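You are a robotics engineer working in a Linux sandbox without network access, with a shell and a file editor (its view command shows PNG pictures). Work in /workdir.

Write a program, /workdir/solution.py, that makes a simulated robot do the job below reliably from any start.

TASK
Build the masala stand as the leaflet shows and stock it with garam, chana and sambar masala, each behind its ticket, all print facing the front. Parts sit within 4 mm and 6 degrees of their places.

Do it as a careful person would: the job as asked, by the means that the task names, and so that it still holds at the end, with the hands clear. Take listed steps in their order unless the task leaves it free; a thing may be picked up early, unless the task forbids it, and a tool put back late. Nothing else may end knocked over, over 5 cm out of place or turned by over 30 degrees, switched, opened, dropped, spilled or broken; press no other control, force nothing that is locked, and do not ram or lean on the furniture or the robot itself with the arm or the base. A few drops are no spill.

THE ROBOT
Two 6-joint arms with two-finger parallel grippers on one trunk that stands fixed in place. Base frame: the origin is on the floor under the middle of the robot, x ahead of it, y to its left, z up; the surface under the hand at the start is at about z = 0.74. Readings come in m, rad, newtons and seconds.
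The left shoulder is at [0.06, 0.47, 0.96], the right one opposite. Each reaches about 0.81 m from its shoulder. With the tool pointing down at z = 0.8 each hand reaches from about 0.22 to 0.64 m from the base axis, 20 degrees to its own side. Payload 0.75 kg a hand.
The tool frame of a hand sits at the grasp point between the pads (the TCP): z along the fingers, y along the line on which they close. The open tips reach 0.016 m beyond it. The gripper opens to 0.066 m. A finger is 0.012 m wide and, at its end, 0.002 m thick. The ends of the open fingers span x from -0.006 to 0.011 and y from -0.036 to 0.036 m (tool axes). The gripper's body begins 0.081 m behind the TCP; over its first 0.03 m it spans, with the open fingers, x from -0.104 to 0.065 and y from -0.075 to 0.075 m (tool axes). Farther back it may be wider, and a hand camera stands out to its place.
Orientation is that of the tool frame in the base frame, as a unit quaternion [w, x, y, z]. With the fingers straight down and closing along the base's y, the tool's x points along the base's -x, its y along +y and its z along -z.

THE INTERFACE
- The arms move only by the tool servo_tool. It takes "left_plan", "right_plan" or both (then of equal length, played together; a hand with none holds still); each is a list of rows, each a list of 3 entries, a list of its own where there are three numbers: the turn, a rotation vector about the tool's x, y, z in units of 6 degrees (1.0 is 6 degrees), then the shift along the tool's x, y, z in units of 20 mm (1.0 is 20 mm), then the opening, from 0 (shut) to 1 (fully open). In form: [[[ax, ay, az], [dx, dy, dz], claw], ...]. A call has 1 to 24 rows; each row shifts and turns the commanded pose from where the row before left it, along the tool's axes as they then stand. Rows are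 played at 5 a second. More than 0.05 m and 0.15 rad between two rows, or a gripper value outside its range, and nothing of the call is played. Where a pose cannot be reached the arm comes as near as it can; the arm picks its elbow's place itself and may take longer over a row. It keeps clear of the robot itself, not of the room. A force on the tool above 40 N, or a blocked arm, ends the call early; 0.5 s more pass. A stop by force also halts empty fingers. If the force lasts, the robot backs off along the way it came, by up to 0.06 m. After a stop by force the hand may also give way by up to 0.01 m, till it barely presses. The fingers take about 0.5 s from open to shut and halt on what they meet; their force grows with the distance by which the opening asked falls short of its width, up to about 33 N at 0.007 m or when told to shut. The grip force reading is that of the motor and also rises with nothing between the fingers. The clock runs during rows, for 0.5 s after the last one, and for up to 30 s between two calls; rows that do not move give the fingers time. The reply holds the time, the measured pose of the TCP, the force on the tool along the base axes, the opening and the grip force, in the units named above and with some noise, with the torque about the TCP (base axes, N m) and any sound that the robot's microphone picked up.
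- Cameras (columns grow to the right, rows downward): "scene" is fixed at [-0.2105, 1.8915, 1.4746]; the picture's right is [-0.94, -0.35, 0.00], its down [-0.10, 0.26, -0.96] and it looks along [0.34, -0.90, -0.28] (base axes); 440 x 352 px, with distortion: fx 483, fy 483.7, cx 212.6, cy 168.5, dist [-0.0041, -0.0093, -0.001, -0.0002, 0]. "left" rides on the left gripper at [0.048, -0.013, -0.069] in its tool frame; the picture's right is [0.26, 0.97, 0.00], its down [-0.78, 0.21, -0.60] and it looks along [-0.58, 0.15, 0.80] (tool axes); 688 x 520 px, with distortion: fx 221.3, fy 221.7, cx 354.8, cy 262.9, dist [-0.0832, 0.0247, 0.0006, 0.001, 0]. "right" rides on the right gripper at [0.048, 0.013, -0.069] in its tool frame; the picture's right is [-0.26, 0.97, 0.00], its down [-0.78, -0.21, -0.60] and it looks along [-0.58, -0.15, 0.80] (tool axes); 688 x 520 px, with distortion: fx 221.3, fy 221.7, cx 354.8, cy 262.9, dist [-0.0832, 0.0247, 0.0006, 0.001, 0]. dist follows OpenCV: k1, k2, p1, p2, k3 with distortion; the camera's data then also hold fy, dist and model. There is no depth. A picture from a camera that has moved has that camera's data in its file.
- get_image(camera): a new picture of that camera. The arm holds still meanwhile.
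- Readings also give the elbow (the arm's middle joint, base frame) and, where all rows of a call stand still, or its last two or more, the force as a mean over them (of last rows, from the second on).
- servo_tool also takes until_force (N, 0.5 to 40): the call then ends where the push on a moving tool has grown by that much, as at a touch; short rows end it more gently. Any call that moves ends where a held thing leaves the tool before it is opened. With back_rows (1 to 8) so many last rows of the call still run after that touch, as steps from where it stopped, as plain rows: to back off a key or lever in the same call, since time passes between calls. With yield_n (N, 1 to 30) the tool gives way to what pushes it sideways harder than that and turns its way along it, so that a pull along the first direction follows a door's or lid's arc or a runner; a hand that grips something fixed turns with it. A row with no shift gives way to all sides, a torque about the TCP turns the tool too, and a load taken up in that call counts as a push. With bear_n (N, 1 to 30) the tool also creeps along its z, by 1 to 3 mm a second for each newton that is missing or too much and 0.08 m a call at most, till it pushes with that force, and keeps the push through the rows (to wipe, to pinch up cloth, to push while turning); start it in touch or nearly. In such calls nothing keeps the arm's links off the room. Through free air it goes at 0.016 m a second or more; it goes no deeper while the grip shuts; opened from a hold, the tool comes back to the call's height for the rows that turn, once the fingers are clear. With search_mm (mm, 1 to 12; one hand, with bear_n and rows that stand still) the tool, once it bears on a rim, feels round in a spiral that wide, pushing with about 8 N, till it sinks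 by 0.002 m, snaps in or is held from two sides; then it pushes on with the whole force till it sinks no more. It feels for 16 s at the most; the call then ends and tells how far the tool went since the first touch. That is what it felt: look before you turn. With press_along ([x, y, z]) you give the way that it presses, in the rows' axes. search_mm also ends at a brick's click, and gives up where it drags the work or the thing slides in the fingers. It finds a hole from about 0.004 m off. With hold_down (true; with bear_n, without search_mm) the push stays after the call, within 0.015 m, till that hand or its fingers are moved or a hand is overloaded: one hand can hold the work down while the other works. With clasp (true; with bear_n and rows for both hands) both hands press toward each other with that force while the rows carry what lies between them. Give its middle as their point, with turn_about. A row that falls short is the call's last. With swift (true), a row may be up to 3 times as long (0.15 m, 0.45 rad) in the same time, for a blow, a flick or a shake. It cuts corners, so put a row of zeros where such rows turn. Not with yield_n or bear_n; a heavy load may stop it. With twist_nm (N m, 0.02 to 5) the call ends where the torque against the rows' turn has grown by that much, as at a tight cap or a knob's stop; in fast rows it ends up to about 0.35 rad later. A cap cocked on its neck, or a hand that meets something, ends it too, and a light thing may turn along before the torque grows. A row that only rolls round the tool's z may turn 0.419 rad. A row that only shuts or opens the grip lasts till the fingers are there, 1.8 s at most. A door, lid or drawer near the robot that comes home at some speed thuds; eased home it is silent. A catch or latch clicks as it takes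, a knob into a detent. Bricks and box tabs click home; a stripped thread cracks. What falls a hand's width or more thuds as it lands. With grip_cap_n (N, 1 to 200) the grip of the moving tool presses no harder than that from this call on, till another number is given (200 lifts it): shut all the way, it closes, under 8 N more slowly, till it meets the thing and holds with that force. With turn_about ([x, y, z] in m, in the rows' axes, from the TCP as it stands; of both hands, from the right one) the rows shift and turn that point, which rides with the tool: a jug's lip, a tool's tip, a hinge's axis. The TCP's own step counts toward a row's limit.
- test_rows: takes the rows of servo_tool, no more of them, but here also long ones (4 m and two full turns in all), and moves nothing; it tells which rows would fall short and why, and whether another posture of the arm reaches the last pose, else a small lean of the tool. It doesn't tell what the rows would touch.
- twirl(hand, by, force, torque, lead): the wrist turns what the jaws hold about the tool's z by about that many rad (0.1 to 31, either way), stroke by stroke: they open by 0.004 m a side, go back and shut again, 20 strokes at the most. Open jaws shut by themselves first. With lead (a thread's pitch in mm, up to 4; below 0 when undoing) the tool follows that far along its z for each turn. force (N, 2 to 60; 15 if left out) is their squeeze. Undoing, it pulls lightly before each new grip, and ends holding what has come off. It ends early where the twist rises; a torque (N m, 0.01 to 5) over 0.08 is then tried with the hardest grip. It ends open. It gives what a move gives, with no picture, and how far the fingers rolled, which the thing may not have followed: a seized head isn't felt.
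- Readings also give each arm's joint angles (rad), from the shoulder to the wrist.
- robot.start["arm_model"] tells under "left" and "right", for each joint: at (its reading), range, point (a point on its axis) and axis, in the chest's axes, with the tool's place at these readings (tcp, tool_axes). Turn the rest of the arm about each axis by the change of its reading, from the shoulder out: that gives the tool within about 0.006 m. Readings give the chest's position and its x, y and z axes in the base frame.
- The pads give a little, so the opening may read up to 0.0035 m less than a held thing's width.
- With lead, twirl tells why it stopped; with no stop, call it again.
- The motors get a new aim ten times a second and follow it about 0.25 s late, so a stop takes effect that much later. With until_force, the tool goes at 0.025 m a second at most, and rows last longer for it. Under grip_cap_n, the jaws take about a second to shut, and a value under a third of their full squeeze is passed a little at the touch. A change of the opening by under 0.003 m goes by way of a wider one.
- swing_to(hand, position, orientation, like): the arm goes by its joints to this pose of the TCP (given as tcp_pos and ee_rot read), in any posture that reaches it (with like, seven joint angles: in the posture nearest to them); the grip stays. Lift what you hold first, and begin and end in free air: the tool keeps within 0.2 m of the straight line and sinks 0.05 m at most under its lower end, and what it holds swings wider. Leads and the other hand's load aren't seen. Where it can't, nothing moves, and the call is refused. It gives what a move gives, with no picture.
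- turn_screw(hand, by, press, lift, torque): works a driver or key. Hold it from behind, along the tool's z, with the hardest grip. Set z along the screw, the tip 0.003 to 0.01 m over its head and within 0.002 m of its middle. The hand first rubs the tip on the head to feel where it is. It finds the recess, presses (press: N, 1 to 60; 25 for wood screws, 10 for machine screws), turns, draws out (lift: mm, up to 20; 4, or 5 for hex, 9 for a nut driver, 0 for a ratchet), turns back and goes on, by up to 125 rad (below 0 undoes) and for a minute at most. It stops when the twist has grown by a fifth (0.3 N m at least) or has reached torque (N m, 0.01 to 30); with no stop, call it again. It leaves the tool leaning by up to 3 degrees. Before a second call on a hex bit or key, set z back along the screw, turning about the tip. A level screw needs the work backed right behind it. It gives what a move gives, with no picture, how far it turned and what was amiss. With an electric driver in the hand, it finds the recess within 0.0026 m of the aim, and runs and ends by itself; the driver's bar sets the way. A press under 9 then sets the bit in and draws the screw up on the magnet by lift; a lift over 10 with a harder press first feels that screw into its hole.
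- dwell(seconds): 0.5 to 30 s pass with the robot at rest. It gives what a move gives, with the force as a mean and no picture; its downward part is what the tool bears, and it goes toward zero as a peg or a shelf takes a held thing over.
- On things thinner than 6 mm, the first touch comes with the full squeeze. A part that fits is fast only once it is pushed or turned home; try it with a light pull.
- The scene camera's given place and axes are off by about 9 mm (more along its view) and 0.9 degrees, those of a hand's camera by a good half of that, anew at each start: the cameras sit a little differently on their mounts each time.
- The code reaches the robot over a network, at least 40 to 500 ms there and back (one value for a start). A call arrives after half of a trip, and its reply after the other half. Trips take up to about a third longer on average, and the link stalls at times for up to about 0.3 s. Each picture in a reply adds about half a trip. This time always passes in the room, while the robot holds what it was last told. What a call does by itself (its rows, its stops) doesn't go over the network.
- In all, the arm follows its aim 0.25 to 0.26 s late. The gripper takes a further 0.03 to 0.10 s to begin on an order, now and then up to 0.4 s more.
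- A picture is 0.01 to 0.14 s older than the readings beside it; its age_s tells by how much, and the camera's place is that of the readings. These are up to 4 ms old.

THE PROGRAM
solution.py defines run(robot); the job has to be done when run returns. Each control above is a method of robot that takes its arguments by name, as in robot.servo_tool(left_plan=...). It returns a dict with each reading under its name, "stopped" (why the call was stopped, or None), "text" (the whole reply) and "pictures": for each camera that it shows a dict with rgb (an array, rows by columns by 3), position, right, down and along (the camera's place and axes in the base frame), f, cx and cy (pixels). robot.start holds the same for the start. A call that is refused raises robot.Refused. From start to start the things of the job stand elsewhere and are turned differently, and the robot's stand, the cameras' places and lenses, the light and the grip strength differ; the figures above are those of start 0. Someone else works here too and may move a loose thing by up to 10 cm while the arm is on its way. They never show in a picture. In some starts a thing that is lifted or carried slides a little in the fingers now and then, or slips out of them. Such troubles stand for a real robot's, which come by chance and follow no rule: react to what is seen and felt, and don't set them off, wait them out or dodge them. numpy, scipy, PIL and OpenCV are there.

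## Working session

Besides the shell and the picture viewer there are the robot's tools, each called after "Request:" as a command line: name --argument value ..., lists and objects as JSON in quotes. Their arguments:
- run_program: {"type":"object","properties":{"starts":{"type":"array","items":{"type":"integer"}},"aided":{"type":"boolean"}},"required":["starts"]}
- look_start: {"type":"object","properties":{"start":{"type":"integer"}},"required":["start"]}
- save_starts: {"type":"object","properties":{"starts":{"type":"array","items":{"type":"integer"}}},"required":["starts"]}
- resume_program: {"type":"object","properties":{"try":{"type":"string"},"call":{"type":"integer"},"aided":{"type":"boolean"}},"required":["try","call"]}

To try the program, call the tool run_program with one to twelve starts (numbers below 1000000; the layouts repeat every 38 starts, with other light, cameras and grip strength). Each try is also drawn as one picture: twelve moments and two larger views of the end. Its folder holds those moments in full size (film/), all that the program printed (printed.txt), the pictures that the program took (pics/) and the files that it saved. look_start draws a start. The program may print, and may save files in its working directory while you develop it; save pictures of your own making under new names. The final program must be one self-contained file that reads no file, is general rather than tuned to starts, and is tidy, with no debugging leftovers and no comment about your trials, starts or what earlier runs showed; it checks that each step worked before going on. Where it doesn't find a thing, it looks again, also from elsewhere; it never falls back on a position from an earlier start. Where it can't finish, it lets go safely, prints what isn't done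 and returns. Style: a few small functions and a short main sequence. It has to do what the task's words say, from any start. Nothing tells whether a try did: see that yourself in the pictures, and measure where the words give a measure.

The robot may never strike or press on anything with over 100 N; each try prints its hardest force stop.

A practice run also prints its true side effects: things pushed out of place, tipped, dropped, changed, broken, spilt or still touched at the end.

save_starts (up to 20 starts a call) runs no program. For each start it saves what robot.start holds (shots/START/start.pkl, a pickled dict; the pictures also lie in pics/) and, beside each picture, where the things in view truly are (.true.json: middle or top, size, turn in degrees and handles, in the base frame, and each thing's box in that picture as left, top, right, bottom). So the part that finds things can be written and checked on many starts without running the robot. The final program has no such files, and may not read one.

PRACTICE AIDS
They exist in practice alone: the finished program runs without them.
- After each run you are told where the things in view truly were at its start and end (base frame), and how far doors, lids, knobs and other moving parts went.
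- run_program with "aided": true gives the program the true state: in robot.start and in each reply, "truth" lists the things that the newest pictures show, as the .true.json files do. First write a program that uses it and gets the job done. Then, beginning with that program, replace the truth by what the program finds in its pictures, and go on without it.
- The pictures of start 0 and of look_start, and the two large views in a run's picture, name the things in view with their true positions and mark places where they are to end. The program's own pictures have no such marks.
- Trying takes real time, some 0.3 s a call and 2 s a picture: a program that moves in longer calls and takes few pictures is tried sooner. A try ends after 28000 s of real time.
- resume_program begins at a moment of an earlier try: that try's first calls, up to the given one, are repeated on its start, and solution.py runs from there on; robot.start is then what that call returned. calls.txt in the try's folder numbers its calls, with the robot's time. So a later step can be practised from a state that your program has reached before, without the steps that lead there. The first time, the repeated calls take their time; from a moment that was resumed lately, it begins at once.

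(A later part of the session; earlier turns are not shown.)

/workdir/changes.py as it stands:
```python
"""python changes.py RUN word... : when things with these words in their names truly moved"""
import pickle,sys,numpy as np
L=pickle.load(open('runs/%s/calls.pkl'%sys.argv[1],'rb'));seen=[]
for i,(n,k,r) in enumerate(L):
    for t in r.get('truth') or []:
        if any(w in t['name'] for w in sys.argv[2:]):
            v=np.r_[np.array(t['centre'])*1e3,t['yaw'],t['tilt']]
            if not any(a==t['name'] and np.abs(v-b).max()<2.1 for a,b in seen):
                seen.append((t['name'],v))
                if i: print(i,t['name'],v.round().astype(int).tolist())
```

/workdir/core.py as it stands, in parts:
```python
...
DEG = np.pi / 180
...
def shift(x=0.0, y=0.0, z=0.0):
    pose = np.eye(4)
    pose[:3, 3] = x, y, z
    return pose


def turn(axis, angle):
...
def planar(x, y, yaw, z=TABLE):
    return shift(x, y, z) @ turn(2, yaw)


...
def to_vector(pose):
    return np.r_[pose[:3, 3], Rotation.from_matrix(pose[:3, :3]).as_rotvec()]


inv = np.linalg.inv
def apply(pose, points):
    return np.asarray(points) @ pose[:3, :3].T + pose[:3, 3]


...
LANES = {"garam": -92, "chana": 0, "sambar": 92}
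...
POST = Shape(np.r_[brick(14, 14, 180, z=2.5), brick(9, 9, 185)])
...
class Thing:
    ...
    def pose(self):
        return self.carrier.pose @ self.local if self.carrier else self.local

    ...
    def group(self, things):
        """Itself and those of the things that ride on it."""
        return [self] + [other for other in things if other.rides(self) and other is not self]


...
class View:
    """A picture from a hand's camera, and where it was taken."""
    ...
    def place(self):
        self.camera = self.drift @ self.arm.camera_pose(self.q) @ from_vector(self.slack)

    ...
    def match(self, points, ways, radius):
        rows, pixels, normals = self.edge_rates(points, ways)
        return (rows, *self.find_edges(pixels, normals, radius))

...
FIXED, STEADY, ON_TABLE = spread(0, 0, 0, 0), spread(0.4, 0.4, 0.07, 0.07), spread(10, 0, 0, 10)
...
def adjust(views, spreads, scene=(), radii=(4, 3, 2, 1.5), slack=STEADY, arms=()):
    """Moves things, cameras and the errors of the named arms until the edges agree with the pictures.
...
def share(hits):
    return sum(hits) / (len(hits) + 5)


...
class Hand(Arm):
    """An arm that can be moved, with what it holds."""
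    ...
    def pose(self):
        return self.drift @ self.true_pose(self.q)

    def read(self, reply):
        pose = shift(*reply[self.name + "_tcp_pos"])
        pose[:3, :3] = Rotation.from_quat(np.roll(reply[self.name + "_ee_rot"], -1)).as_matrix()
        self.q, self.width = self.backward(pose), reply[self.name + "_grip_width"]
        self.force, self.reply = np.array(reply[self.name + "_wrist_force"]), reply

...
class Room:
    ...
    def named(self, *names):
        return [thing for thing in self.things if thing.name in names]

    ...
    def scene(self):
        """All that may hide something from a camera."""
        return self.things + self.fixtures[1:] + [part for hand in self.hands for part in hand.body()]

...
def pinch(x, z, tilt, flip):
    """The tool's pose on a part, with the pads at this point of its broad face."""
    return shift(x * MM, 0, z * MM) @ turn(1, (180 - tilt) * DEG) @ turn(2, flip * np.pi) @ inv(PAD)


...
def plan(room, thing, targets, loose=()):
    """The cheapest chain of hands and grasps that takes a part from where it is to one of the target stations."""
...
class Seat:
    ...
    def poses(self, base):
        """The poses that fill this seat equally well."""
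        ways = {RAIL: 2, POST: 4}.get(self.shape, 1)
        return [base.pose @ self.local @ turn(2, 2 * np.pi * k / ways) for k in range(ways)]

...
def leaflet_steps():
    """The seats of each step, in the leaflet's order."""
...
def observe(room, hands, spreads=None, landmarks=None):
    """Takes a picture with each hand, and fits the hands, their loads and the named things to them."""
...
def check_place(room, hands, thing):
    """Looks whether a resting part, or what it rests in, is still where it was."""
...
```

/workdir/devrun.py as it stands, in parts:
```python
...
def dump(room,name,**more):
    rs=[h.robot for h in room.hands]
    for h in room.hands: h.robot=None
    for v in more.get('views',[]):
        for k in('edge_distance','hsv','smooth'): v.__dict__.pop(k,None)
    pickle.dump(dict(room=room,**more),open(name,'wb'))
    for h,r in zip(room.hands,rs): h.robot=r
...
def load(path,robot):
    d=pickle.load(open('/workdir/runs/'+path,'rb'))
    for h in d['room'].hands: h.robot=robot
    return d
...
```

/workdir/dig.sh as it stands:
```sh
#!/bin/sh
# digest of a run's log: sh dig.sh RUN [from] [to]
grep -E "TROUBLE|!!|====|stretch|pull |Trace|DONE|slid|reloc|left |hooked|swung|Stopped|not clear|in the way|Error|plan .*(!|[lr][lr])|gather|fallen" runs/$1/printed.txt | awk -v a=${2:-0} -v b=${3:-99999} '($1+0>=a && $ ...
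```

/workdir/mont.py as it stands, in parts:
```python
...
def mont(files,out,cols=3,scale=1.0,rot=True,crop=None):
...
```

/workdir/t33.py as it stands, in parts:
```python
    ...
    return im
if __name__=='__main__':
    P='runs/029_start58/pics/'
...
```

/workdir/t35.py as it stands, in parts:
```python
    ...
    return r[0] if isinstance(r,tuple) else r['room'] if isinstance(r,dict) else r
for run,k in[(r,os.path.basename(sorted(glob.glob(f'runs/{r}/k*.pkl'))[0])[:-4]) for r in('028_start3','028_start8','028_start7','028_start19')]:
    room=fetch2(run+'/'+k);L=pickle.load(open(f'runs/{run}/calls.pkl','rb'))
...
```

View /workdir/v/a.png

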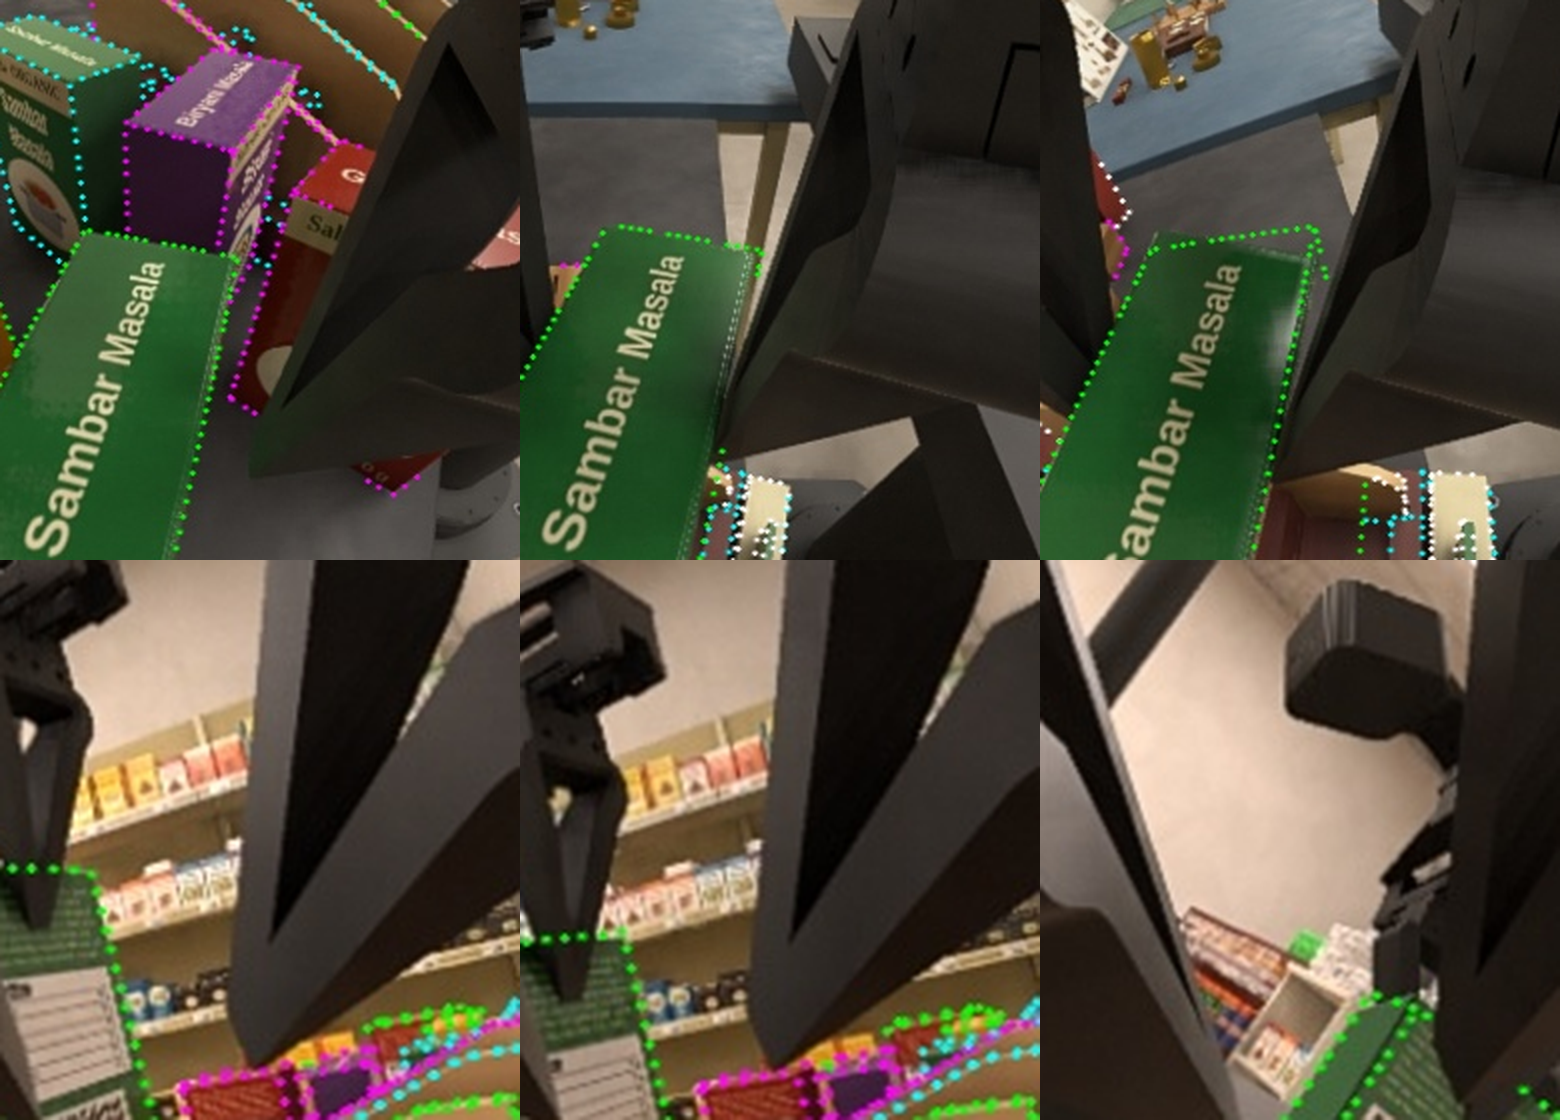

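```bash
cd /workdir; cat > lines.sh <<'E'
awk -v a=$2 -v b=$3 '$1+0>=a && $1+0<=b' runs/$1/printed.txt | grep -E "hover|stuck|down|sweep|slid|above|left|TROUBLE|!!|witness|plan|at grasp|meet" | sed -E "s/TRUE.*[ ;]([a-z]+\(${4:-[-0-9]+},[^;]*).*/T \1/; s/ [lr]:w/ w/; s/  +/ /g" | cut -c1-150
E
sh lines.sh 030_start96 697 740 '(8|9|10|11)[0-9]'; echo; sh lines.sh 030_start77 231 296 '[3-6][0-9]'
```

```text
698 plan 0.2 sambar r (-22,89,28,camup)
702 witness 2.29
706 above 2.1 -3.3 130.2 | -1.4 0.0 -0.5 w36.6 F-5,-2,0
710 hover 0.9 0.1 68.6 | -0.2 1.8 0.4 w36.6 F2,1,2 T box(95,5) foot 115 top 226 yaw 1 tilt 1
711 down 1.2 -0.8 60.5 | -0.3 -0.3 0.2 b 0.4 0.1 0.0 w36.5 F-6,-4,0
712 down -2.0 -2.2 54.0 | -0.8 0.0 -0.4 b 0.5 0.1 0.0 w36.5 F8,2,8
713 down -2.3 -3.1 50.2 | -1.1 0.2 -0.3 b 0.0 -0.5 0.8 w36.5 F6,2,8
714 down -6.2 -2.6 43.0 | -1.3 0.7 -1.0 b -0.6 -1.6 2.9 w36.5 F12,4,10
715 down -7.4 -2.5 37.7 | -1.5 0.9 -1.3 b -3.2 -2.4 3.3 w36.7 F12,1,11
716 down -11.3 -0.8 29.9 | -1.7 1.5 -1.7 b -6.0 -3.1 4.6 w36.7 F17,2,12
717 down -12.7 -1.1 25.5 | -1.9 1.9 -1.8 b -6.0 -3.1 4.7 w36.7 F16,0,12
718 down -14.2 -1.4 21.2 | -2.1 2.3 -1.9 b -6.0 -3.1 6.0 w36.7 F20,2,13
719 down -14.0 -2.1 19.2 | -2.4 2.3 -1.9 b -6.0 -3.3 6.0 w36.7 F19,2,15
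721 slid sambar 0.47 -13.8 -0.1 -13.2 | 0.1 -7.0 0.8
721 stuck -14.4 -2.0 6.6 | -2.4 -4.4 -0.9 w36.7 F19,2,15 T box(96,4) foot 78 top 215 yaw -1 tilt 37
723 sweep -14.0 -2.8 8.9 | -2.5 2.2 -1.7 b -6.0 -3.9 6.0 w36.8 F18,3,11
725 stuck -13.0 -3.3 8.9 | -2.3 3.3 -1.8 w36.8 F18,3,11 T box(105,3) foot 84 top 221 yaw -1 tilt 34
726 sweep -7.8 -2.1 7.3 | -1.8 1.4 -1.5 b -6.0 -5.0 6.0 w36.8 F16,5,7
728 slid sambar 0.53 -11.2 -0.1 6.3 | 0.0 -12.4 -0.7
728 stuck 8.6 -2.4 15.6 | -2.1 -13.8 -3.0 w36.8 F16,5,7 T box(106,4) foot 86 top 223 yaw -1 tilt 37
730 sweep -12.5 -2.0 16.4 | -2.3 1.8 -1.2 b -2.2 -5.7 6.0 w36.4 F14,5,9
732 stuck -13.4 -2.6 16.2 | -2.2 3.7 -0.5 w36.4 F14,5,9 T box(112,5) foot 89 top 226 yaw 1 tilt 33
733 sweep -6.7 -1.5 15.6 | -2.1 1.5 -1.0 b -6.0 -6.0 6.0 w36.4 F15,5,7
735 stuck -6.1 -1.5 15.8 | -2.0 1.8 -0.4 w36.4 F15,5,7 T box(114,5) foot 91 top 228 yaw 2 tilt 33
736 TROUBLE the sambar does not go in || 
736 plan 0.1 sambar r (1,101,11,camup)
737 witness 2.50
739 above 0.6 -0.4 141.4 | 0.2 0.3 0.1 w36.4 F-5,-4,-1

231 plan 1.7 divider r (35,86,40,camup)
238 at grasp 0.4 0.1 1.0 | -0.1 -0.0 -0.1 
240 plan 0.2 divider r (35,86,40,camup)
241 witness 2.41
245 above 0.2 -0.4 93.8 | -0.5 -0.7 0.1 w4.8 F-3,-5,-1
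249 hover -2.6 -2.4 74.2 | -0.1 0.2 0.3 w4.8 F-1,-0,1 T divider(48,-0) foot 86 top 198 yaw 0 tilt 0
250 down -3.6 -1.5 63.2 | -0.2 0.4 -0.1 b 0.2 -1.2 0.0 w4.8 F-1,-2,0
251 down -2.9 -0.0 55.3 | 0.1 0.2 -0.2 b 0.2 -1.4 -0.5 w4.8 F1,-1,1
252 down -1.6 0.1 48.2 | -0.1 0.1 -0.0 b 0.2 -1.4 -0.4 w4.8 F-4,-4,3
253 down -1.6 0.3 37.9 | -0.2 0.1 -0.0 b -0.1 -1.4 -0.0 w4.8 F-3,-3,2
254 down -1.1 0.8 30.3 | -0.2 0.1 0.0 b -0.4 -1.4 -0.1 w4.9 F-5,-4,4
255 down -0.3 1.4 29.1 | 0.1 -0.2 -0.1 b -0.4 -1.4 0.1 w4.9 F-10,-9,10
257 stuck -0.2 -0.8 29.5 | -1.7 0.6 -0.0 w4.9 F-10,-9,10 T divider(45,2) foot 41 top 155 yaw 0 tilt 2
258 sweep -0.2 -0.9 21.0 | -0.1 0.3 -0.1 b -0.4 -1.4 0.1 w4.8 F-5,-8,1
259 down 0.3 0.2 16.1 | -0.2 -0.1 -0.1 b -0.4 -1.4 -0.2 w4.9 F-6,-8,5
260 down 0.8 0.9 15.6 | -0.2 -0.2 -0.1 b -0.4 -1.4 1.4 w5.5 F-12,-11,10
262 stuck -2.1 -0.4 17.9 | -1.1 2.6 -0.1 w5.5 F-12,-11,10 T divider(46,2) foot 26 top 146 yaw 0 tilt 3
263 sweep 0.9 -0.7 10.4 | -0.3 -0.2 -0.1 b -0.9 -1.4 1.4 w5.0 F-8,-9,3
264 down 2.2 0.8 9.1 | -0.3 -0.7 -0.2 b -0.9 -1.4 1.4 w5.0 F-14,-17,14
266 stuck -3.2 -0.1 12.0 | -0.7 3.4 -0.2 w5.0 F-14,-17,14 T divider(46,2) foot 19 top 141 yaw 0 tilt 3
267 sweep 2.8 0.2 8.4 | -0.4 -0.3 0.2 b -2.0 -1.4 1.4 w5.0 F-11,-15,8
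268 down 3.9 1.2 7.2 | -0.1 -0.6 -0.1 b -1.2 -1.4 2.6 w5.1 F-15,-18,13
270 stuck -4.5 0.2 11.2 | -0.5 4.6 -0.1 w5.1 F-15,-18,13 T divider(46,3) foot 17 top 142 yaw 0 tilt 5
271 sweep 4.1 0.3 5.9 | -0.1 -0.5 -0.0 b -2.9 -1.4 2.6 w5.0 F-6,-6,4
272 down 5.5 2.1 4.7 | 0.2 -1.1 -0.2 b -1.4 -1.4 2.9 w5.1 F-12,-14,12
274 stuck -5.8 0.4 9.6 | -0.2 5.8 -0.0 w5.1 F-12,-14,12 T divider(46,1) foot 13 top 142 yaw 0 tilt 6
275 sweep 4.6 0.5 3.9 | -0.3 -0.4 0.2 b -3.8 -1.4 2.9 w5.0 F-9,-12,6
276 down 5.8 1.5 3.4 | -0.1 -1.0 0.1 b -2.0 -1.4 3.0 w5.1 F-10,-11,10
278 stuck -4.9 1.0 6.9 | 0.1 4.5 -0.3 w5.1 F-10,-11,10 T divider(46,1) foot 12 top 142 yaw 0 tilt 6
279 sweep 5.0 1.7 3.2 | -0.2 -0.6 -0.1 b -3.9 -1.4 3.0 w5.0 F-14,-15,10
280 down 6.1 2.4 2.5 | 0.1 -1.2 -0.3 b -1.9 -1.1 4.2 w5.0 F-13,-14,13
282 slid divider 0.88 0.5 0.1 -0.8 | -0.2 0.9 0.1
282 stuck -5.7 1.2 7.5 | 0.0 5.1 -0.2 w5.0 F-13,-14,13 T divider(45,1) foot 12 top 142 yaw 0 tilt 6
283 sweep 4.5 2.7 6.2 | 0.0 -0.6 -0.3 b -4.2 -1.0 4.2 w5.0 F-18,-19,16
285 stuck -2.9 1.1 8.8 | -0.1 2.9 -0.2 w5.0 F-18,-19,16 T divider(45,1) foot 16 top 142 yaw 0 tilt 5
286 sweep 5.4 3.9 12.3 | -0.3 -0.9 0.3 b -5.2 -1.0 4.2 w5.0 F-20,-20,22
288 stuck -1.4 0.0 14.3 | -0.5 1.8 -0.0 w5.0 F-20,-20,22 T divider(45,2) foot 24 top 140 yaw 0 tilt 2
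289 !! stopped in row 3 (right hand): the force on the tool passed its limit at 40 N (the readings are from after the stop); the commanded pose is now
289 sweep -2.2 0.0 14.9 | -1.0 1.6 -0.2 b -5.4 -1.0 4.2 w5.0 F-4,-4,4
291 stuck -0.9 -0.5 14.1 | -1.2 1.1 -0.2 w5.0 F-4,-4,4 T divider(46,3) foot 24 top 140 yaw 0 tilt 1
292 sweep 4.2 3.5 17.5 | -0.7 -0.8 0.1 b -5.4 -1.0 4.2 w5.0 F-15,-17,22
294 stuck 0.6 -0.1 17.4 | -0.9 -1.0 -0.3 w5.0 F-15,-17,22 T divider(45,1) foot 29 top 143 yaw 0 tilt 1
295 TROUBLE the divider does not go in || 
295 plan 11.2 divider rlr (41,86,77,camup) (70,50,60,camup) (35,86,28,camdn)
```

```bash
cd /workdir; grep -E "^(59[0-9]|60[0-9]) o" runs/030_start106/printed.txt | cut -c1-90; grep -E "^(76[0-9]|77[0-9]) o" runs/030_start77/printed.txt | cut -c1-90; python changes.py 030_start89 divider | head; python - <<'E'
import re,mont
def o(run,lo,hi): return [int(m.group(2)) for m in re.finditer(r'^ *(\d+) o(\d+) l .* r ',open(f'runs/{run}/printed.txt').read(),re.M) if lo<=int(m.group(1))<=hi]
a=o('030_start106',590,622)[0];b=o('030_start77',760,796)[0]
mont.mont([f'runs/030_start106/o{a:03d}l.jpg',f'runs/030_start77/o{b:03d}l.jpg','runs/030_start89/r0204_7.jpg',f'runs/030_start106/o{a:03d}r.jpg',f'runs/030_start77/o{b:03d}r.jpg','runs/030_start89/r0204_5.jpg'],'v/a.png',3,.75,rot=False)
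E
```

```text
591 o61 r d1/13 base:0.54/90
595 o62 r d2/19 base:0.59/73
602 o63 l d2/3 r d3/9 base:0.74/562 chan*:0.49/71
606 o64 l d2/2 r d3/9 base:0.67/491 chan*:0.70/82
609 o65 l d2/2 r d3/10 base:0.70/477 chan*:0.61/82
763 o140 r d2/14 base:0.45/96
767 o141 r d2/12 base:0.58/80 divi:0.29/44 chan:0.39/66
776 o142 l d1/2 r d2/7 base:0.77/564 chan*:0.68/111
174 lane divider [521, -287, 848, -91, 1]
175 lane divider [528, -294, 810, -91, 10]
209 lane divider [532, -294, 810, -90, 10]
210 lane divider [534, -176, 802, -88, 0]
210 lane divider [535, -212, 802, -88, 0]
210 lane divider [536, -248, 802, -88, 0]
210 lane divider [547, -293, 809, -87, 12]
212 lane divider [535, -185, 805, -88, 10]
212 lane divider [536, -221, 804, -88, 10]
212 lane divider [537, -257, 803, -88, 10]
```

View /workdir/v/a.png

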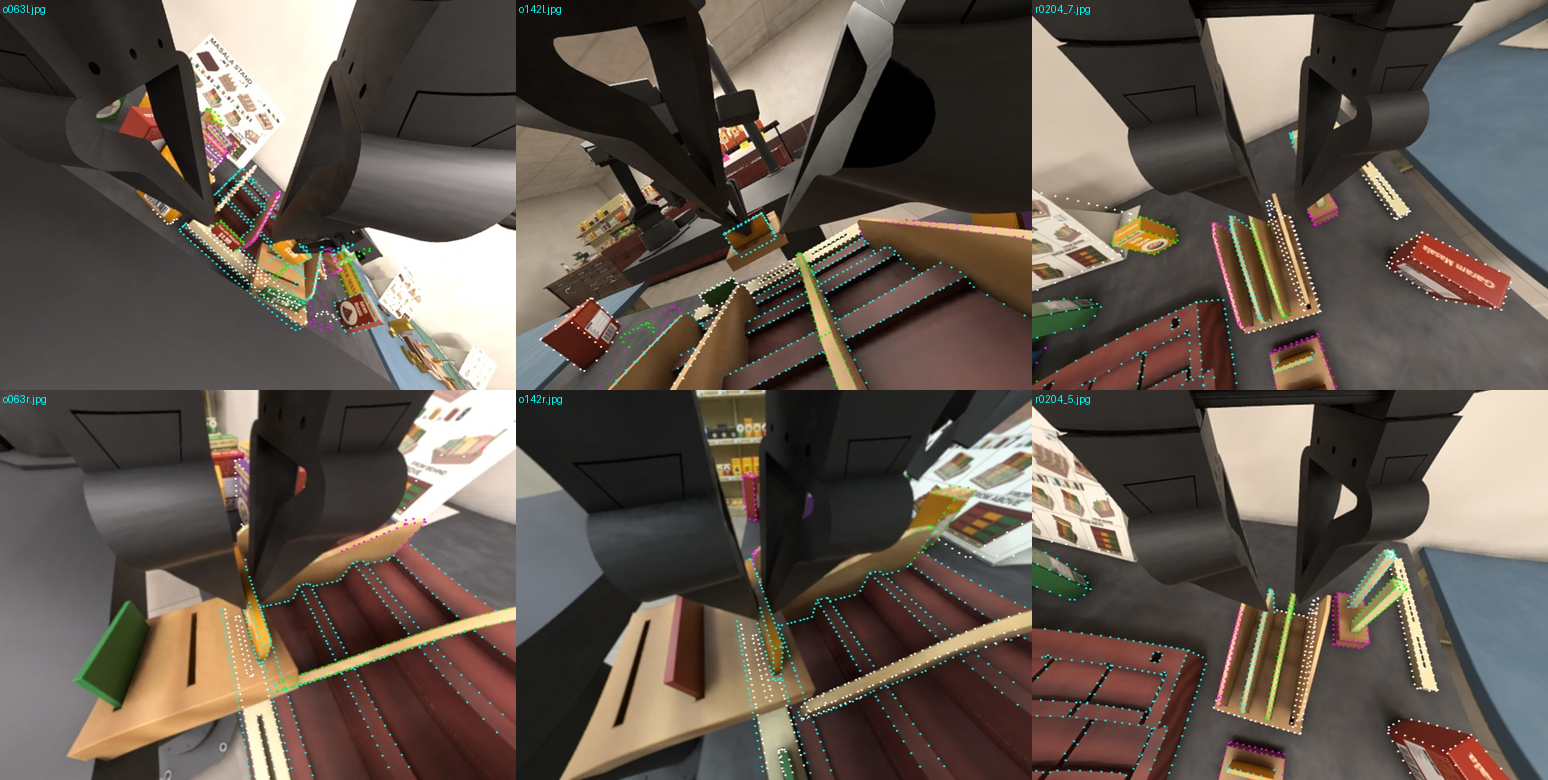

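```bash
cd /workdir
cat > replay.py <<'E'
"""pictures and readings of a logged run, by call number"""
import sys,glob,json,os,re,pickle; sys.path.insert(0,'/workdir')
from core import *
import core,devrun
from PIL import Image
class Log:
    def __init__(s,run):
        s.run=run;s.L=pickle.load(open(f'/workdir/runs/{run}/calls.pkl','rb'));s.text=open(f'/workdir/runs/{run}/printed.txt').read().split('\n')
        files=[f for f in sorted(glob.glob(f'/workdir/runs/{run}/pics/*.json'),key=lambda f:int(os.path.basename(f).split('_')[0])) if 'true' not in f and '/000_' not in f]
        s.files=dict(zip([i for i,l in enumerate(s.L) if l[0]=='get_image'],files))
    def pic(s,n):
        d=json.load(open(s.files[n]));d['rgb']=np.array(Image.open(s.files[n][:-4]+'png').convert('RGB'));return d
    def room(s,k):
        class U(pickle.Unpickler):
            def persistent_load(s,k): return getattr(core,k)
        r=U(open(f'/workdir/runs/{s.run}/k{k}.pkl','rb')).load()
        return r[0] if isinstance(r,tuple) else r['room'] if isinstance(r,dict) else r
    def set(s,room,n):
        j=max(i for i in range(n+1) if s.L[i][0]!='get_image')
        for h in room.hands: h.read(s.L[j][2])
    def view(s,room,n):
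        h=room.hands[s.L[n][1]['camera']=='right'];j=max(i for i in range(n+1) if s.L[i][0]!='get_image');h.read(s.L[j][2])
        v=View(h,s.pic(n),h.width);h.q,v.drift=v.q,h.drift;v.place();h.view=v;return v
    def truth(s,n): return next(r['truth'] for _,_,r in s.L[n::-1] if r.get('truth'))
    def gauge(s):
        """true -> own frame"""
        k=min(int(os.path.basename(f)[1:-4]) for f in glob.glob(f'/workdir/runs/{s.run}/k*.pkl'));room=s.room(k)
        P=np.array([t['centre'][:2] for t in s.L[0][2]['truth']]);A=np.array([t.pose[:2,3] for t in room.things]);D=np.linalg.norm(P[:,None]-A,axis=2);Q=A[D.argmin(1)];P,Q=P[D.min(1)<.015],Q[D.min(1)<.015]
        p,q=P-P.mean(0),Q-Q.mean(0);a=np.arctan2((p[:,0]*q[:,1]-p[:,1]*q[:,0]).sum(),(p*q).sum())
        return planar(*Q.mean(0),a,0)@shift(*-P.mean(0))
E
cat > t36.py <<'E'
"""scores the in-grip estimate over the seat against the truth"""
from replay import *
WORD={'divider':'divider','rail':'rail','post':'post','sign':'sign','ticket':'price'}
def cases(log):
    k=plan=None
    for i,l in enumerate(log.text):
        if m:=re.match(r' *(\d+) ==== (.*?) \[ *(\S+) +(\S+?) *\]',l): k,name,xy,first=int(m[1]),m[2],(float(m[3]),float(m[4])),True
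        if m:=re.match(r' *\d+ plan .* ([lr]) \((\S+),(\S+),(\S+),cam(..)\)',l): plan=m.groups()
        if ' witness ' in l and k and first and plan:
            first=False;ev=[]
            for l2 in log.text[i+1:]:
                if 'TROUBLE' in l2 or ' left ' in l2: break
                if (m:=re.match(r' *(\d+) o\d+ l .* r .*\*',l2)): ev.append(int(m[1]))
            if len(ev)>1: yield k,name,xy,plan,ev[:5]
def one(log,G,k,name,xy,plan,ev,show=None):
    room=log.room(k);h=room.hands[plan[0]=='r'];log.set(room,ev[0])
    seat=next(s for st in leaflet_steps() for s in st if s.name==name and np.abs(s.local[:2,3]*1e3-xy).max()<1)
    for hh in room.hands: hh.drift=np.eye(4)
    thing=next(t for t in room.named(name) if t.carrier is not room.base)
    opts=[turn(2,q*np.pi/2*(seat.shape is POST))@pinch(float(plan[1]),float(plan[2]),s*float(plan[3]),f) for s in(1,-1) for f in(0,1) for q in(0,1)]
    if seat.shape is POST: opts=[pinch(0,float(plan[2]),s*float(plan[3]),f) for s in(1,-1) for f in(0,1)]
    err=lambda g:min(np.linalg.norm(to_vector(inv(p)@h.pose@inv(g))*(10,10,0,1,1,1)) for p in seat.poses(room.base))
    thing.carrier,thing.local,h.held=h,inv(min(opts,key=err)),thing
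    out=[]
    for j,n in enumerate(ev):
        log.set(room,n);it=iter((n-1,n));Hand.look=lambda s:log.view(room,next(it))
        if j==0:
            try: check_place(room,room.hands,room.base)
            except Trouble: pass
        else: observe(room,room.hands,{},room.base.group(room.things))
        T=log.truth(n)+log.truth(n-1);c=apply(thing.pose,(thing.shape.low+thing.shape.high)/2);B=room.base.pose
        b=next((t for t in T if 'base' in t['name']),None);w=WORD.get(name.split()[-1],name)
        cand=[t for t in T if w in t['name']]
        if not b or not cand: continue
        true=lambda t:G[:3,:3]@(np.array(t['centre'])-b['centre'])+apply(B,(0,0,.04))
        t=min(cand,key=lambda t:np.linalg.norm(true(t)-c));e=(c-true(t))@thing.pose[:3,:3]*1e3
        if np.abs(e).max()>30: continue
        g=thing.local;tl=np.degrees(np.arccos(min(1,thing.pose[2,2])))
        out.append(np.r_[j,e,tl-t['tilt'],g[1,2]/DEG,g[1,0]/DEG,share([a for v in room.hands for a in adjust([v.view],{thing:FIXED},room.scene(),(1.5,),FIXED)[thing]])])
        if show: show(room,thing,n)
    return out
def main(runs,tag):
    R=[]
    for run in runs:
        log=Log(run);G=log.gauge()
        for c in cases(log):
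            if 'ticket' in c[1] and c[0] in(587,758): continue
            for o in one(log,G,*c): R.append((run,c[0],c[1].split()[-1] if c[1] not in LANES else 'box',o))
    pickle.dump(R,open(f'/tmp/{tag}.pkl','wb'));report(R,tag)
def report(R,tag):
    print('==',tag)
    for kind in('box','divider','ticket','rail','post','sign'):
        for lab,f in(('hover',lambda j:j==1),('stuck',lambda j:j>1)):
            E=np.array([o for _,_,k,o in R if k==kind and f(o[0])])
            if len(E): print(f'{kind:8}{lab} n={len(E):2} rms xyz,tilt,oop,yaw',np.sqrt((E[:,1:7]**2).mean(0)).round(1),'max',np.abs(E[:,1:7]).max(0).round(1),'fit %.2f'%E[:,7].mean(),flush=True)
RUNS=['030_start78','030_start96','030_start77','030_start106','028_start7','028_start19']
if __name__=='__main__':
    import time;t=time.time();main(RUNS,'old');print(time.time()-t)
E
OMP_NUM_THREADS=1 python t36.py 2>&1 | tail -15
```

```text
== old
box     hover n=15 rms xyz,tilt,oop,yaw [1.1 1.  1.  0.9 0.8 0.6] max [2.9 1.9 2.1 2.1 1.6 1.6] fit 0.71
box     stuck n=14 rms xyz,tilt,oop,yaw [2.8 1.4 2.6 4.7 1.6 0.6] max [ 8.8  2.2  7.9 16.6  3.2  1.3] fit 0.68
divider hover n=24 rms xyz,tilt,oop,yaw [0.6 0.6 0.7 0.5 0.2 0.2] max [1.3 1.3 1.9 1.1 0.3 0.6] fit 0.78
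divider stuck n=21 rms xyz,tilt,oop,yaw [0.7 0.5 1.1 0.9 1.  0.5] max [1.4 1.  3.1 3.1 2.4 1.4] fit 0.80
ticket  hover n=17 rms xyz,tilt,oop,yaw [0.5 0.6 0.8 0.6 0.5 0.2] max [0.9 1.1 1.8 1.3 0.9 0.6] fit 0.75
ticket  stuck n=22 rms xyz,tilt,oop,yaw [0.5 0.6 1.7 1.  0.6 0.5] max [1.1 1.3 3.7 2.  1.2 1.2] fit 0.71
rail    hover n= 5 rms xyz,tilt,oop,yaw [0.2 0.5 0.6 0.5 0.7 0.1] max [0.3 0.8 0.9 1.1 1.  0.2] fit 0.91
rail    stuck n= 1 rms xyz,tilt,oop,yaw [0.4 0.2 0.5 0.4 0.4 0. ] max [0.4 0.2 0.5 0.4 0.4 0. ] fit 0.78
post    hover n= 2 rms xyz,tilt,oop,yaw [0.4 1.2 2.7 0.2 0.2 0.5] max [0.6 1.2 3.7 0.3 0.3 0.7] fit 0.78
post    stuck n= 1 rms xyz,tilt,oop,yaw [0.2 1.3 0.1 1.  0.9 0.6] max [0.2 1.3 0.1 1.  0.9 0.6] fit 0.86
sign    hover n= 1 rms xyz,tilt,oop,yaw [0.4 0.4 0.4 0.6 0.4 0.3] max [0.4 0.4 0.4 0.6 0.4 0.3] fit 0.86
176.03075766563416
```

```bash
cd /workdir; python - <<'E'
import pickle,numpy as np
np.set_printoptions(precision=1,suppress=True,linewidth=200)
R=pickle.load(open('/tmp/old.pkl','rb'))
for r,k,kind,o in R:
    if kind=='box' and o[0]<2: print(r[4:],k,o[:7],round(o[7],2))
E
```

```text
start78 678 [ 0.  -1.3 -1.8  0.  -0.8  0.2  0. ] 0.87
start78 678 [ 1.  -1.7 -1.8 -0.1  1.   0.1 -0.2] 0.72
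start78 823 [ 0.   0.1 -0.1 -2.3 -1.   0.8 -0.2] 0.82
start78 823 [ 1.  -0.3 -0.8 -1.  -2.1  1.6  0.1] 0.76
start78 906 [ 0.   0.6  0.5 -1.1 -0.2  0.  -0.6] 0.82
start78 906 [ 1.  -0.1  0.2 -1.1 -0.8  0.1 -0.6] 0.81
start78 942 [ 0.   0.2  0.7 -0.9  0.2  0.4 -0.9] 0.69
start78 942 [ 1.  -0.5  0.3 -1.4 -0.5  0.4 -1.1] 0.67
start78 976 [ 0.  -0.4  0.6  0.7 -0.4 -0.3  0.6] 0.74
start78 1010 [ 0.   0.1  0.8 -1.6 -0.5  0.2  0.3] 0.62
start78 1010 [ 1.   0.1  0.1 -1.2 -0.5  0.2  0.2] 0.63
start78 1042 [ 0.  -0.8  0.3 -0.5  0.2  0.1  0.1] 0.79
start78 1042 [ 1.  -0.9  0.6 -1.1 -0.9  0.2  0.1] 0.78
start78 1145 [ 0.  -0.6  0.4  1.5  0.6 -0.  -0.3] 0.74
start96 437 [ 0.  -0.8  0.1 -0.1 -0.7 -0.5 -0.2] 0.76
start96 437 [ 1.  -1.2 -0.4 -0.  -0.6 -0.5 -0.2] 0.77
start96 491 [ 0.  -0.3  1.5  0.6  0.2  0.6 -0.2] 0.68
start96 491 [ 1.  -0.6  1.5  0.2 -0.9  0.8 -0.2] 0.77
start96 527 [ 0.  -3.  -1.3 -1.  -0.2 -0.2 -1.7] 0.51
start96 527 [ 1.  -2.9 -0.7 -1.2 -0.5  0.2 -1.6] 0.52
start96 567 [ 0.  -1.5  1.5 -0.9  0.2 -0.4 -0.3] 0.71
start96 567 [ 1.  -1.6  1.7 -1.1  0.6  0.  -0.4] 0.74
start96 670 [ 0.   0.2  0.6 -1.5  1.2 -1.   0.5] 0.66
start96 670 [ 1.   0.7  0.5 -2.1 -0.9 -0.9  0.4] 0.66
start7 501 [ 0.   1.   0.7 -1.1  1.3  1.1 -0.3] 0.65
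start7 501 [ 1.   0.2  0.8 -0.6  1.   1.3 -0.5] 0.69
start7 542 [ 0.   0.8  1.9  0.   0.2  0.4 -0.4] 0.73
start7 542 [ 1.  -0.4  1.9 -0.5  0.7  0.6 -0.4] 0.74
start7 657 [ 0.   1.2  0.8  0.8  1.  -1.3  0.2] 0.68
start7 657 [ 1.   0.3  0.7  0.6 -0.6 -1.6  0.4] 0.72
start19 483 [ 0.  -1.  -0.4  0.6  0.1 -0.6  1.7] 0.55
start19 483 [ 1.  -1.1 -0.2  0.3 -0.1 -0.4  0.8] 0.7
```

```bash
cd /workdir; ls; wc -l src/*.py; cat solution.py; cat devrun.py; cat build.sh
```

```text
M0.pkl
__pycache__
an6.py
an9.py
ba0.py
base5.pkl
base5b.pkl
base5c.pkl
build.sh
c5.npy
cal.py
cal15r.pkl
changes.py
core.py
core_030.py
dev.py
devrun.py
dig.sh
drive_full.py
dv.py
f0.txt
f1.txt
fake.py
fing.pkl
fing0.py
fing1.py
fitbase.py
kin.py
lay.py
lines.sh
mont.py
mounts.pkl
o1.txt
o2.txt
pics
redo.py
replay.py
rooms
runs
shots
shp.py
solution.py
src
src_028
src_029
start0
t1.py
t10.py
t11.py
t12.py
t13.py
t14.py
t15.py
t16.py
t17.py
t18.py
t19.py
t2.py
t20.py
t21.py
t22.py
t23.py
t24.py
t25.py
t26.py
t27.py
t28.py
t29.py
t3.py
t30.py
t31.py
t31_all.txt
t32.py
t33.py
t34.py
t35.py
t36.py
t4.py
t5.py
t6.py
t7.py
t8.py
t9.py
tab.py
v
vis.py
   85 src/a_geometry.py
  123 src/b_shapes.py
   83 src/c_arm.py
  171 src/d_view.py
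  121 src/e_fit.py
  142 src/f_find.py
  195 src/g_hand.py
  213 src/h_room.py
  168 src/i_plan.py
  192 src/j_stand.py
  262 src/k_act.py
   71 src/l_seat.py
   80 src/m_job.py
    6 src/y_dev.py
 1912 total
import sys; sys.path.insert(0,'/workdir')
import core
from devrun import *
def run(robot):
    robot=Rec(robot)
    core.NOTE=lambda what,room=None,**k: watch(room)
    try:
        core.run(robot);print('DONE')
        robot.get_image(camera='scene');print(true_rel(robot,''))
    except Exception: traceback.print_exc(file=sys.stdout)
    robot.save()
    print(' '*2500)
"""dev wrapper: records every call, so that runs can be replayed offline"""
import pickle,time,numpy as np,traceback
np.set_printoptions(precision=1,suppress=True,linewidth=200)
class Rec:
    def __init__(s,robot): s._r=robot;s.start=robot.start;s.Refused=robot.Refused;s.log=[('start',{},robot.start)]
    def __getattr__(s,n):
        def call(**k):
            r=getattr(s._r,n)(**k);s.log.append((n,k,{a:b for a,b in r.items() if a!='pictures'}))
            if r.get('stopped') or heard(r): print(len(s.log)-1,'!!',r.get('stopped'),heard(r),flush=True)
            return r
        return call
    def truth(s): return next(r['truth'] for n,k,r in s.log[::-1] if r.get('truth'))
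    def save(s,name='calls.pkl'): pickle.dump(s.log,open(name,'wb'))
def dump(room,name,**more):
    rs=[h.robot for h in room.hands]
    for h in room.hands: h.robot=None
    for v in more.get('views',[]):
        for k in('edge_distance','hsv','smooth'): v.__dict__.pop(k,None)
    pickle.dump(dict(room=room,**more),open(name,'wb'))
    for h,r in zip(room.hands,rs): h.robot=r
def against(room,truth):
    """errors against truth after removing the planar gauge"""
    P=np.array([t['centre'][:2] for t in truth]);A=np.array([t.pose[:2,3] for t in room.things]);Q=A[np.linalg.norm(P[:,None]-A,axis=2).argmin(1)]
    p,q=P-P.mean(0),Q-Q.mean(0);a=np.arctan2((q[:,0]*p[:,1]-q[:,1]*p[:,0]).sum(),(p*q).sum());R=np.array([[np.cos(a),-np.sin(a)],[np.sin(a),np.cos(a)]])
    return 'gauge %s %.1f mrad, worst %.1f mm'%((P.mean(0)-Q.mean(0))*1e3,a*1e3,np.linalg.norm(q@R.T-p,axis=1).max()*1e3)
def load(path,robot):
    d=pickle.load(open('/workdir/runs/'+path,'rb'))
    for h in d['room'].hands: h.robot=robot
    return d
import core,cv2,os
from core import MM,DEG
def fmt(e): return ' '.join(f'{x:.1f}' for x in e[:3]*1e3)+' | '+' '.join(f'{x:.1f}' for x in e[3:]/DEG)
def watch(room,pics=True):
    """prints notes, saves overlays"""
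    import dv;n=[0];t0=time.time();known=[]
    def NOTE(what,views=(),hits=None,error=None,chain=None,seat=None,before=None,thing=None,fit=None,views_all=None,bias=None,**k):
        robot=room.hands[0].robot;s=f'{len(robot.log)-1:3d} {what}'
        if what=='slid':
            if np.abs(before-thing.local).max()<1e-4: return
            s+=f' {thing.name} {fit:.2f} '+fmt(core.to_vector(core.inv(thing.pivot)@core.inv(before)@thing.local@thing.pivot))
        if seat:
            TRUEWORD[0]=seat.name.split()[-1];s=f'{len(robot.log)-1:3d} ==== {seat.name} {seat.local[:2,3]*1e3} t={time.time()-t0:.0f}';keep(room,f'k{len(robot.log)-1}')
        if views_all is not None and what!='surveyed':
            for k,view in enumerate(views_all): cv2.imwrite(f'r{len(robot.log)-1:04d}_{k}.jpg',dv.overlay(view,room.things,1,False,6)[::-1,::-1,::-1])
        if views: n[0]+=1;s=f'{len(robot.log)-1:3d} o{n[0]}'
        for view in views:
            if pics: cv2.imwrite(f'o{n[0]:03d}{view.arm.name[0]}.jpg',dv.overlay(view,room.things,1,False,6)[::-1,::-1,::-1])
            d=core.to_vector(core.inv(view.arm.true_pose(view.q))@view.arm.pose)*1e3
            s+=f' {view.arm.name[0]} d{np.linalg.norm(d[:3]):.0f}/{np.linalg.norm(d[3:]):.0f}'
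        if hits: s+=' '+' '.join(f'{t.name[:4]}{"*"*(t.carrier in room.hands)}:{core.share(h):.2f}/{len(h)}' for t,h in hits.items() if t.carrier in room.hands or t.name=='base' and len(h)>20 or len(h)>40 and core.share(h)<.45)
        if error is not None: s+=' '+fmt(error)
        if bias is not None: s+=' b '+fmt(np.r_[bias,0,0,0]).split('|')[0]
        if what=='surveyed' or what.startswith('stretch'): keep(room,f'k{len(robot.log)-1}')
        if chain: s+=' '+' '.join(f'({(g@core.PAD)[0,3]*1e3:.0f},{(g@core.PAD)[2,3]*1e3:.0f},{np.degrees(np.arccos(-g[2,2])):.0f},cam{"up" if g[2,0]>0 else "dn"})' for h,g in chain)
        if error is not None: s+=' '+' '.join(f'{h.name[0]}:w{h.width*1e3:.1f} F'+','.join(f'{x:.0f}' for x in h.force) for h in room.hands if h.held or h.opening==0)
        if what.split()[0] in('hover','left','stuck') and robot.log[-1][2].get('truth'): s+='  TRUE '+true_rel(robot,TRUEWORD[0])
        if what.startswith('TROUBLE'): s+=' || '+' '.join(str(r['stopped'])+str(heard(r)) for _,_,r in robot.log[-3:] if r.get('stopped') or heard(r))
        print(s,flush=True)
    core.NOTE=NOTE
TRUEWORD=['divider']
def resume_survey(s,robot):
    import dv;d=dv.redone.__wrapped__(s) if hasattr(dv.redone,'__wrapped__') else dv.redone(s);room=d['room'];dv.furnish(room,s)
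    for h in room.hands: h.robot=robot;h.drift=np.eye(4)
    return room
def keep(room,name):
    passes,room.passes=room.passes,{}
    saved=[(h.robot,h.reply,h.view) for h in room.hands]
    for h in room.hands:
        h.robot=None;h.reply=None;h.view=None
    names={id(v):k for k,v in vars(core).items() if isinstance(v,core.Shape)}
    class P(pickle.Pickler):
        def persistent_id(s,o): return names.get(id(o)) if isinstance(o,core.Shape) else None
    P(open(name+'.pkl','wb')).dump(room);room.passes=passes
    for h,r in zip(room.hands,saved): h.robot,h.reply,h.view=r
def fetch(path,robot):
    class U(pickle.Unpickler):
        def persistent_load(s,k): return getattr(core,k)
    room=U(open('/workdir/runs/'+path+'.pkl','rb')).load()
    for h in room.hands: h.robot=robot
    return room
def heard(r): return [l for l in r['text'].split('\n') if any(w in l for w in('went','sound','click','thud','hear','micro'))]
def true_rel(robot,name,near=None):
    """true poses of things with this word in their name, in the true base's frame (mm)"""
    T=robot.truth();b=next((t for t in T if 'stand base' in t['name']),None)
    if b is None: return 'no base in truth'
    B=core.inv(core.planar(*b['centre'][:2],b['yaw']*DEG));out=[]
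    for t in T:
        p=core.apply(B,t['centre'])*1e3
        if name in t['name'] and abs(p[0])<170 and abs(p[1])<135: out.append(f"{t['name'].split()[-1]}({p[0]:.0f},{p[1]:.0f}) foot {t['foot_top_z'][0]*1e3-740:.0f} top {t['foot_top_z'][1]*1e3-740:.0f} yaw {(t['yaw']-b['yaw']+180)%360-180:.0f} tilt {t['tilt']}")
    return '; '.join(out)
cat /workdir/src/[a-y]_*.py > /workdir/core.py
```

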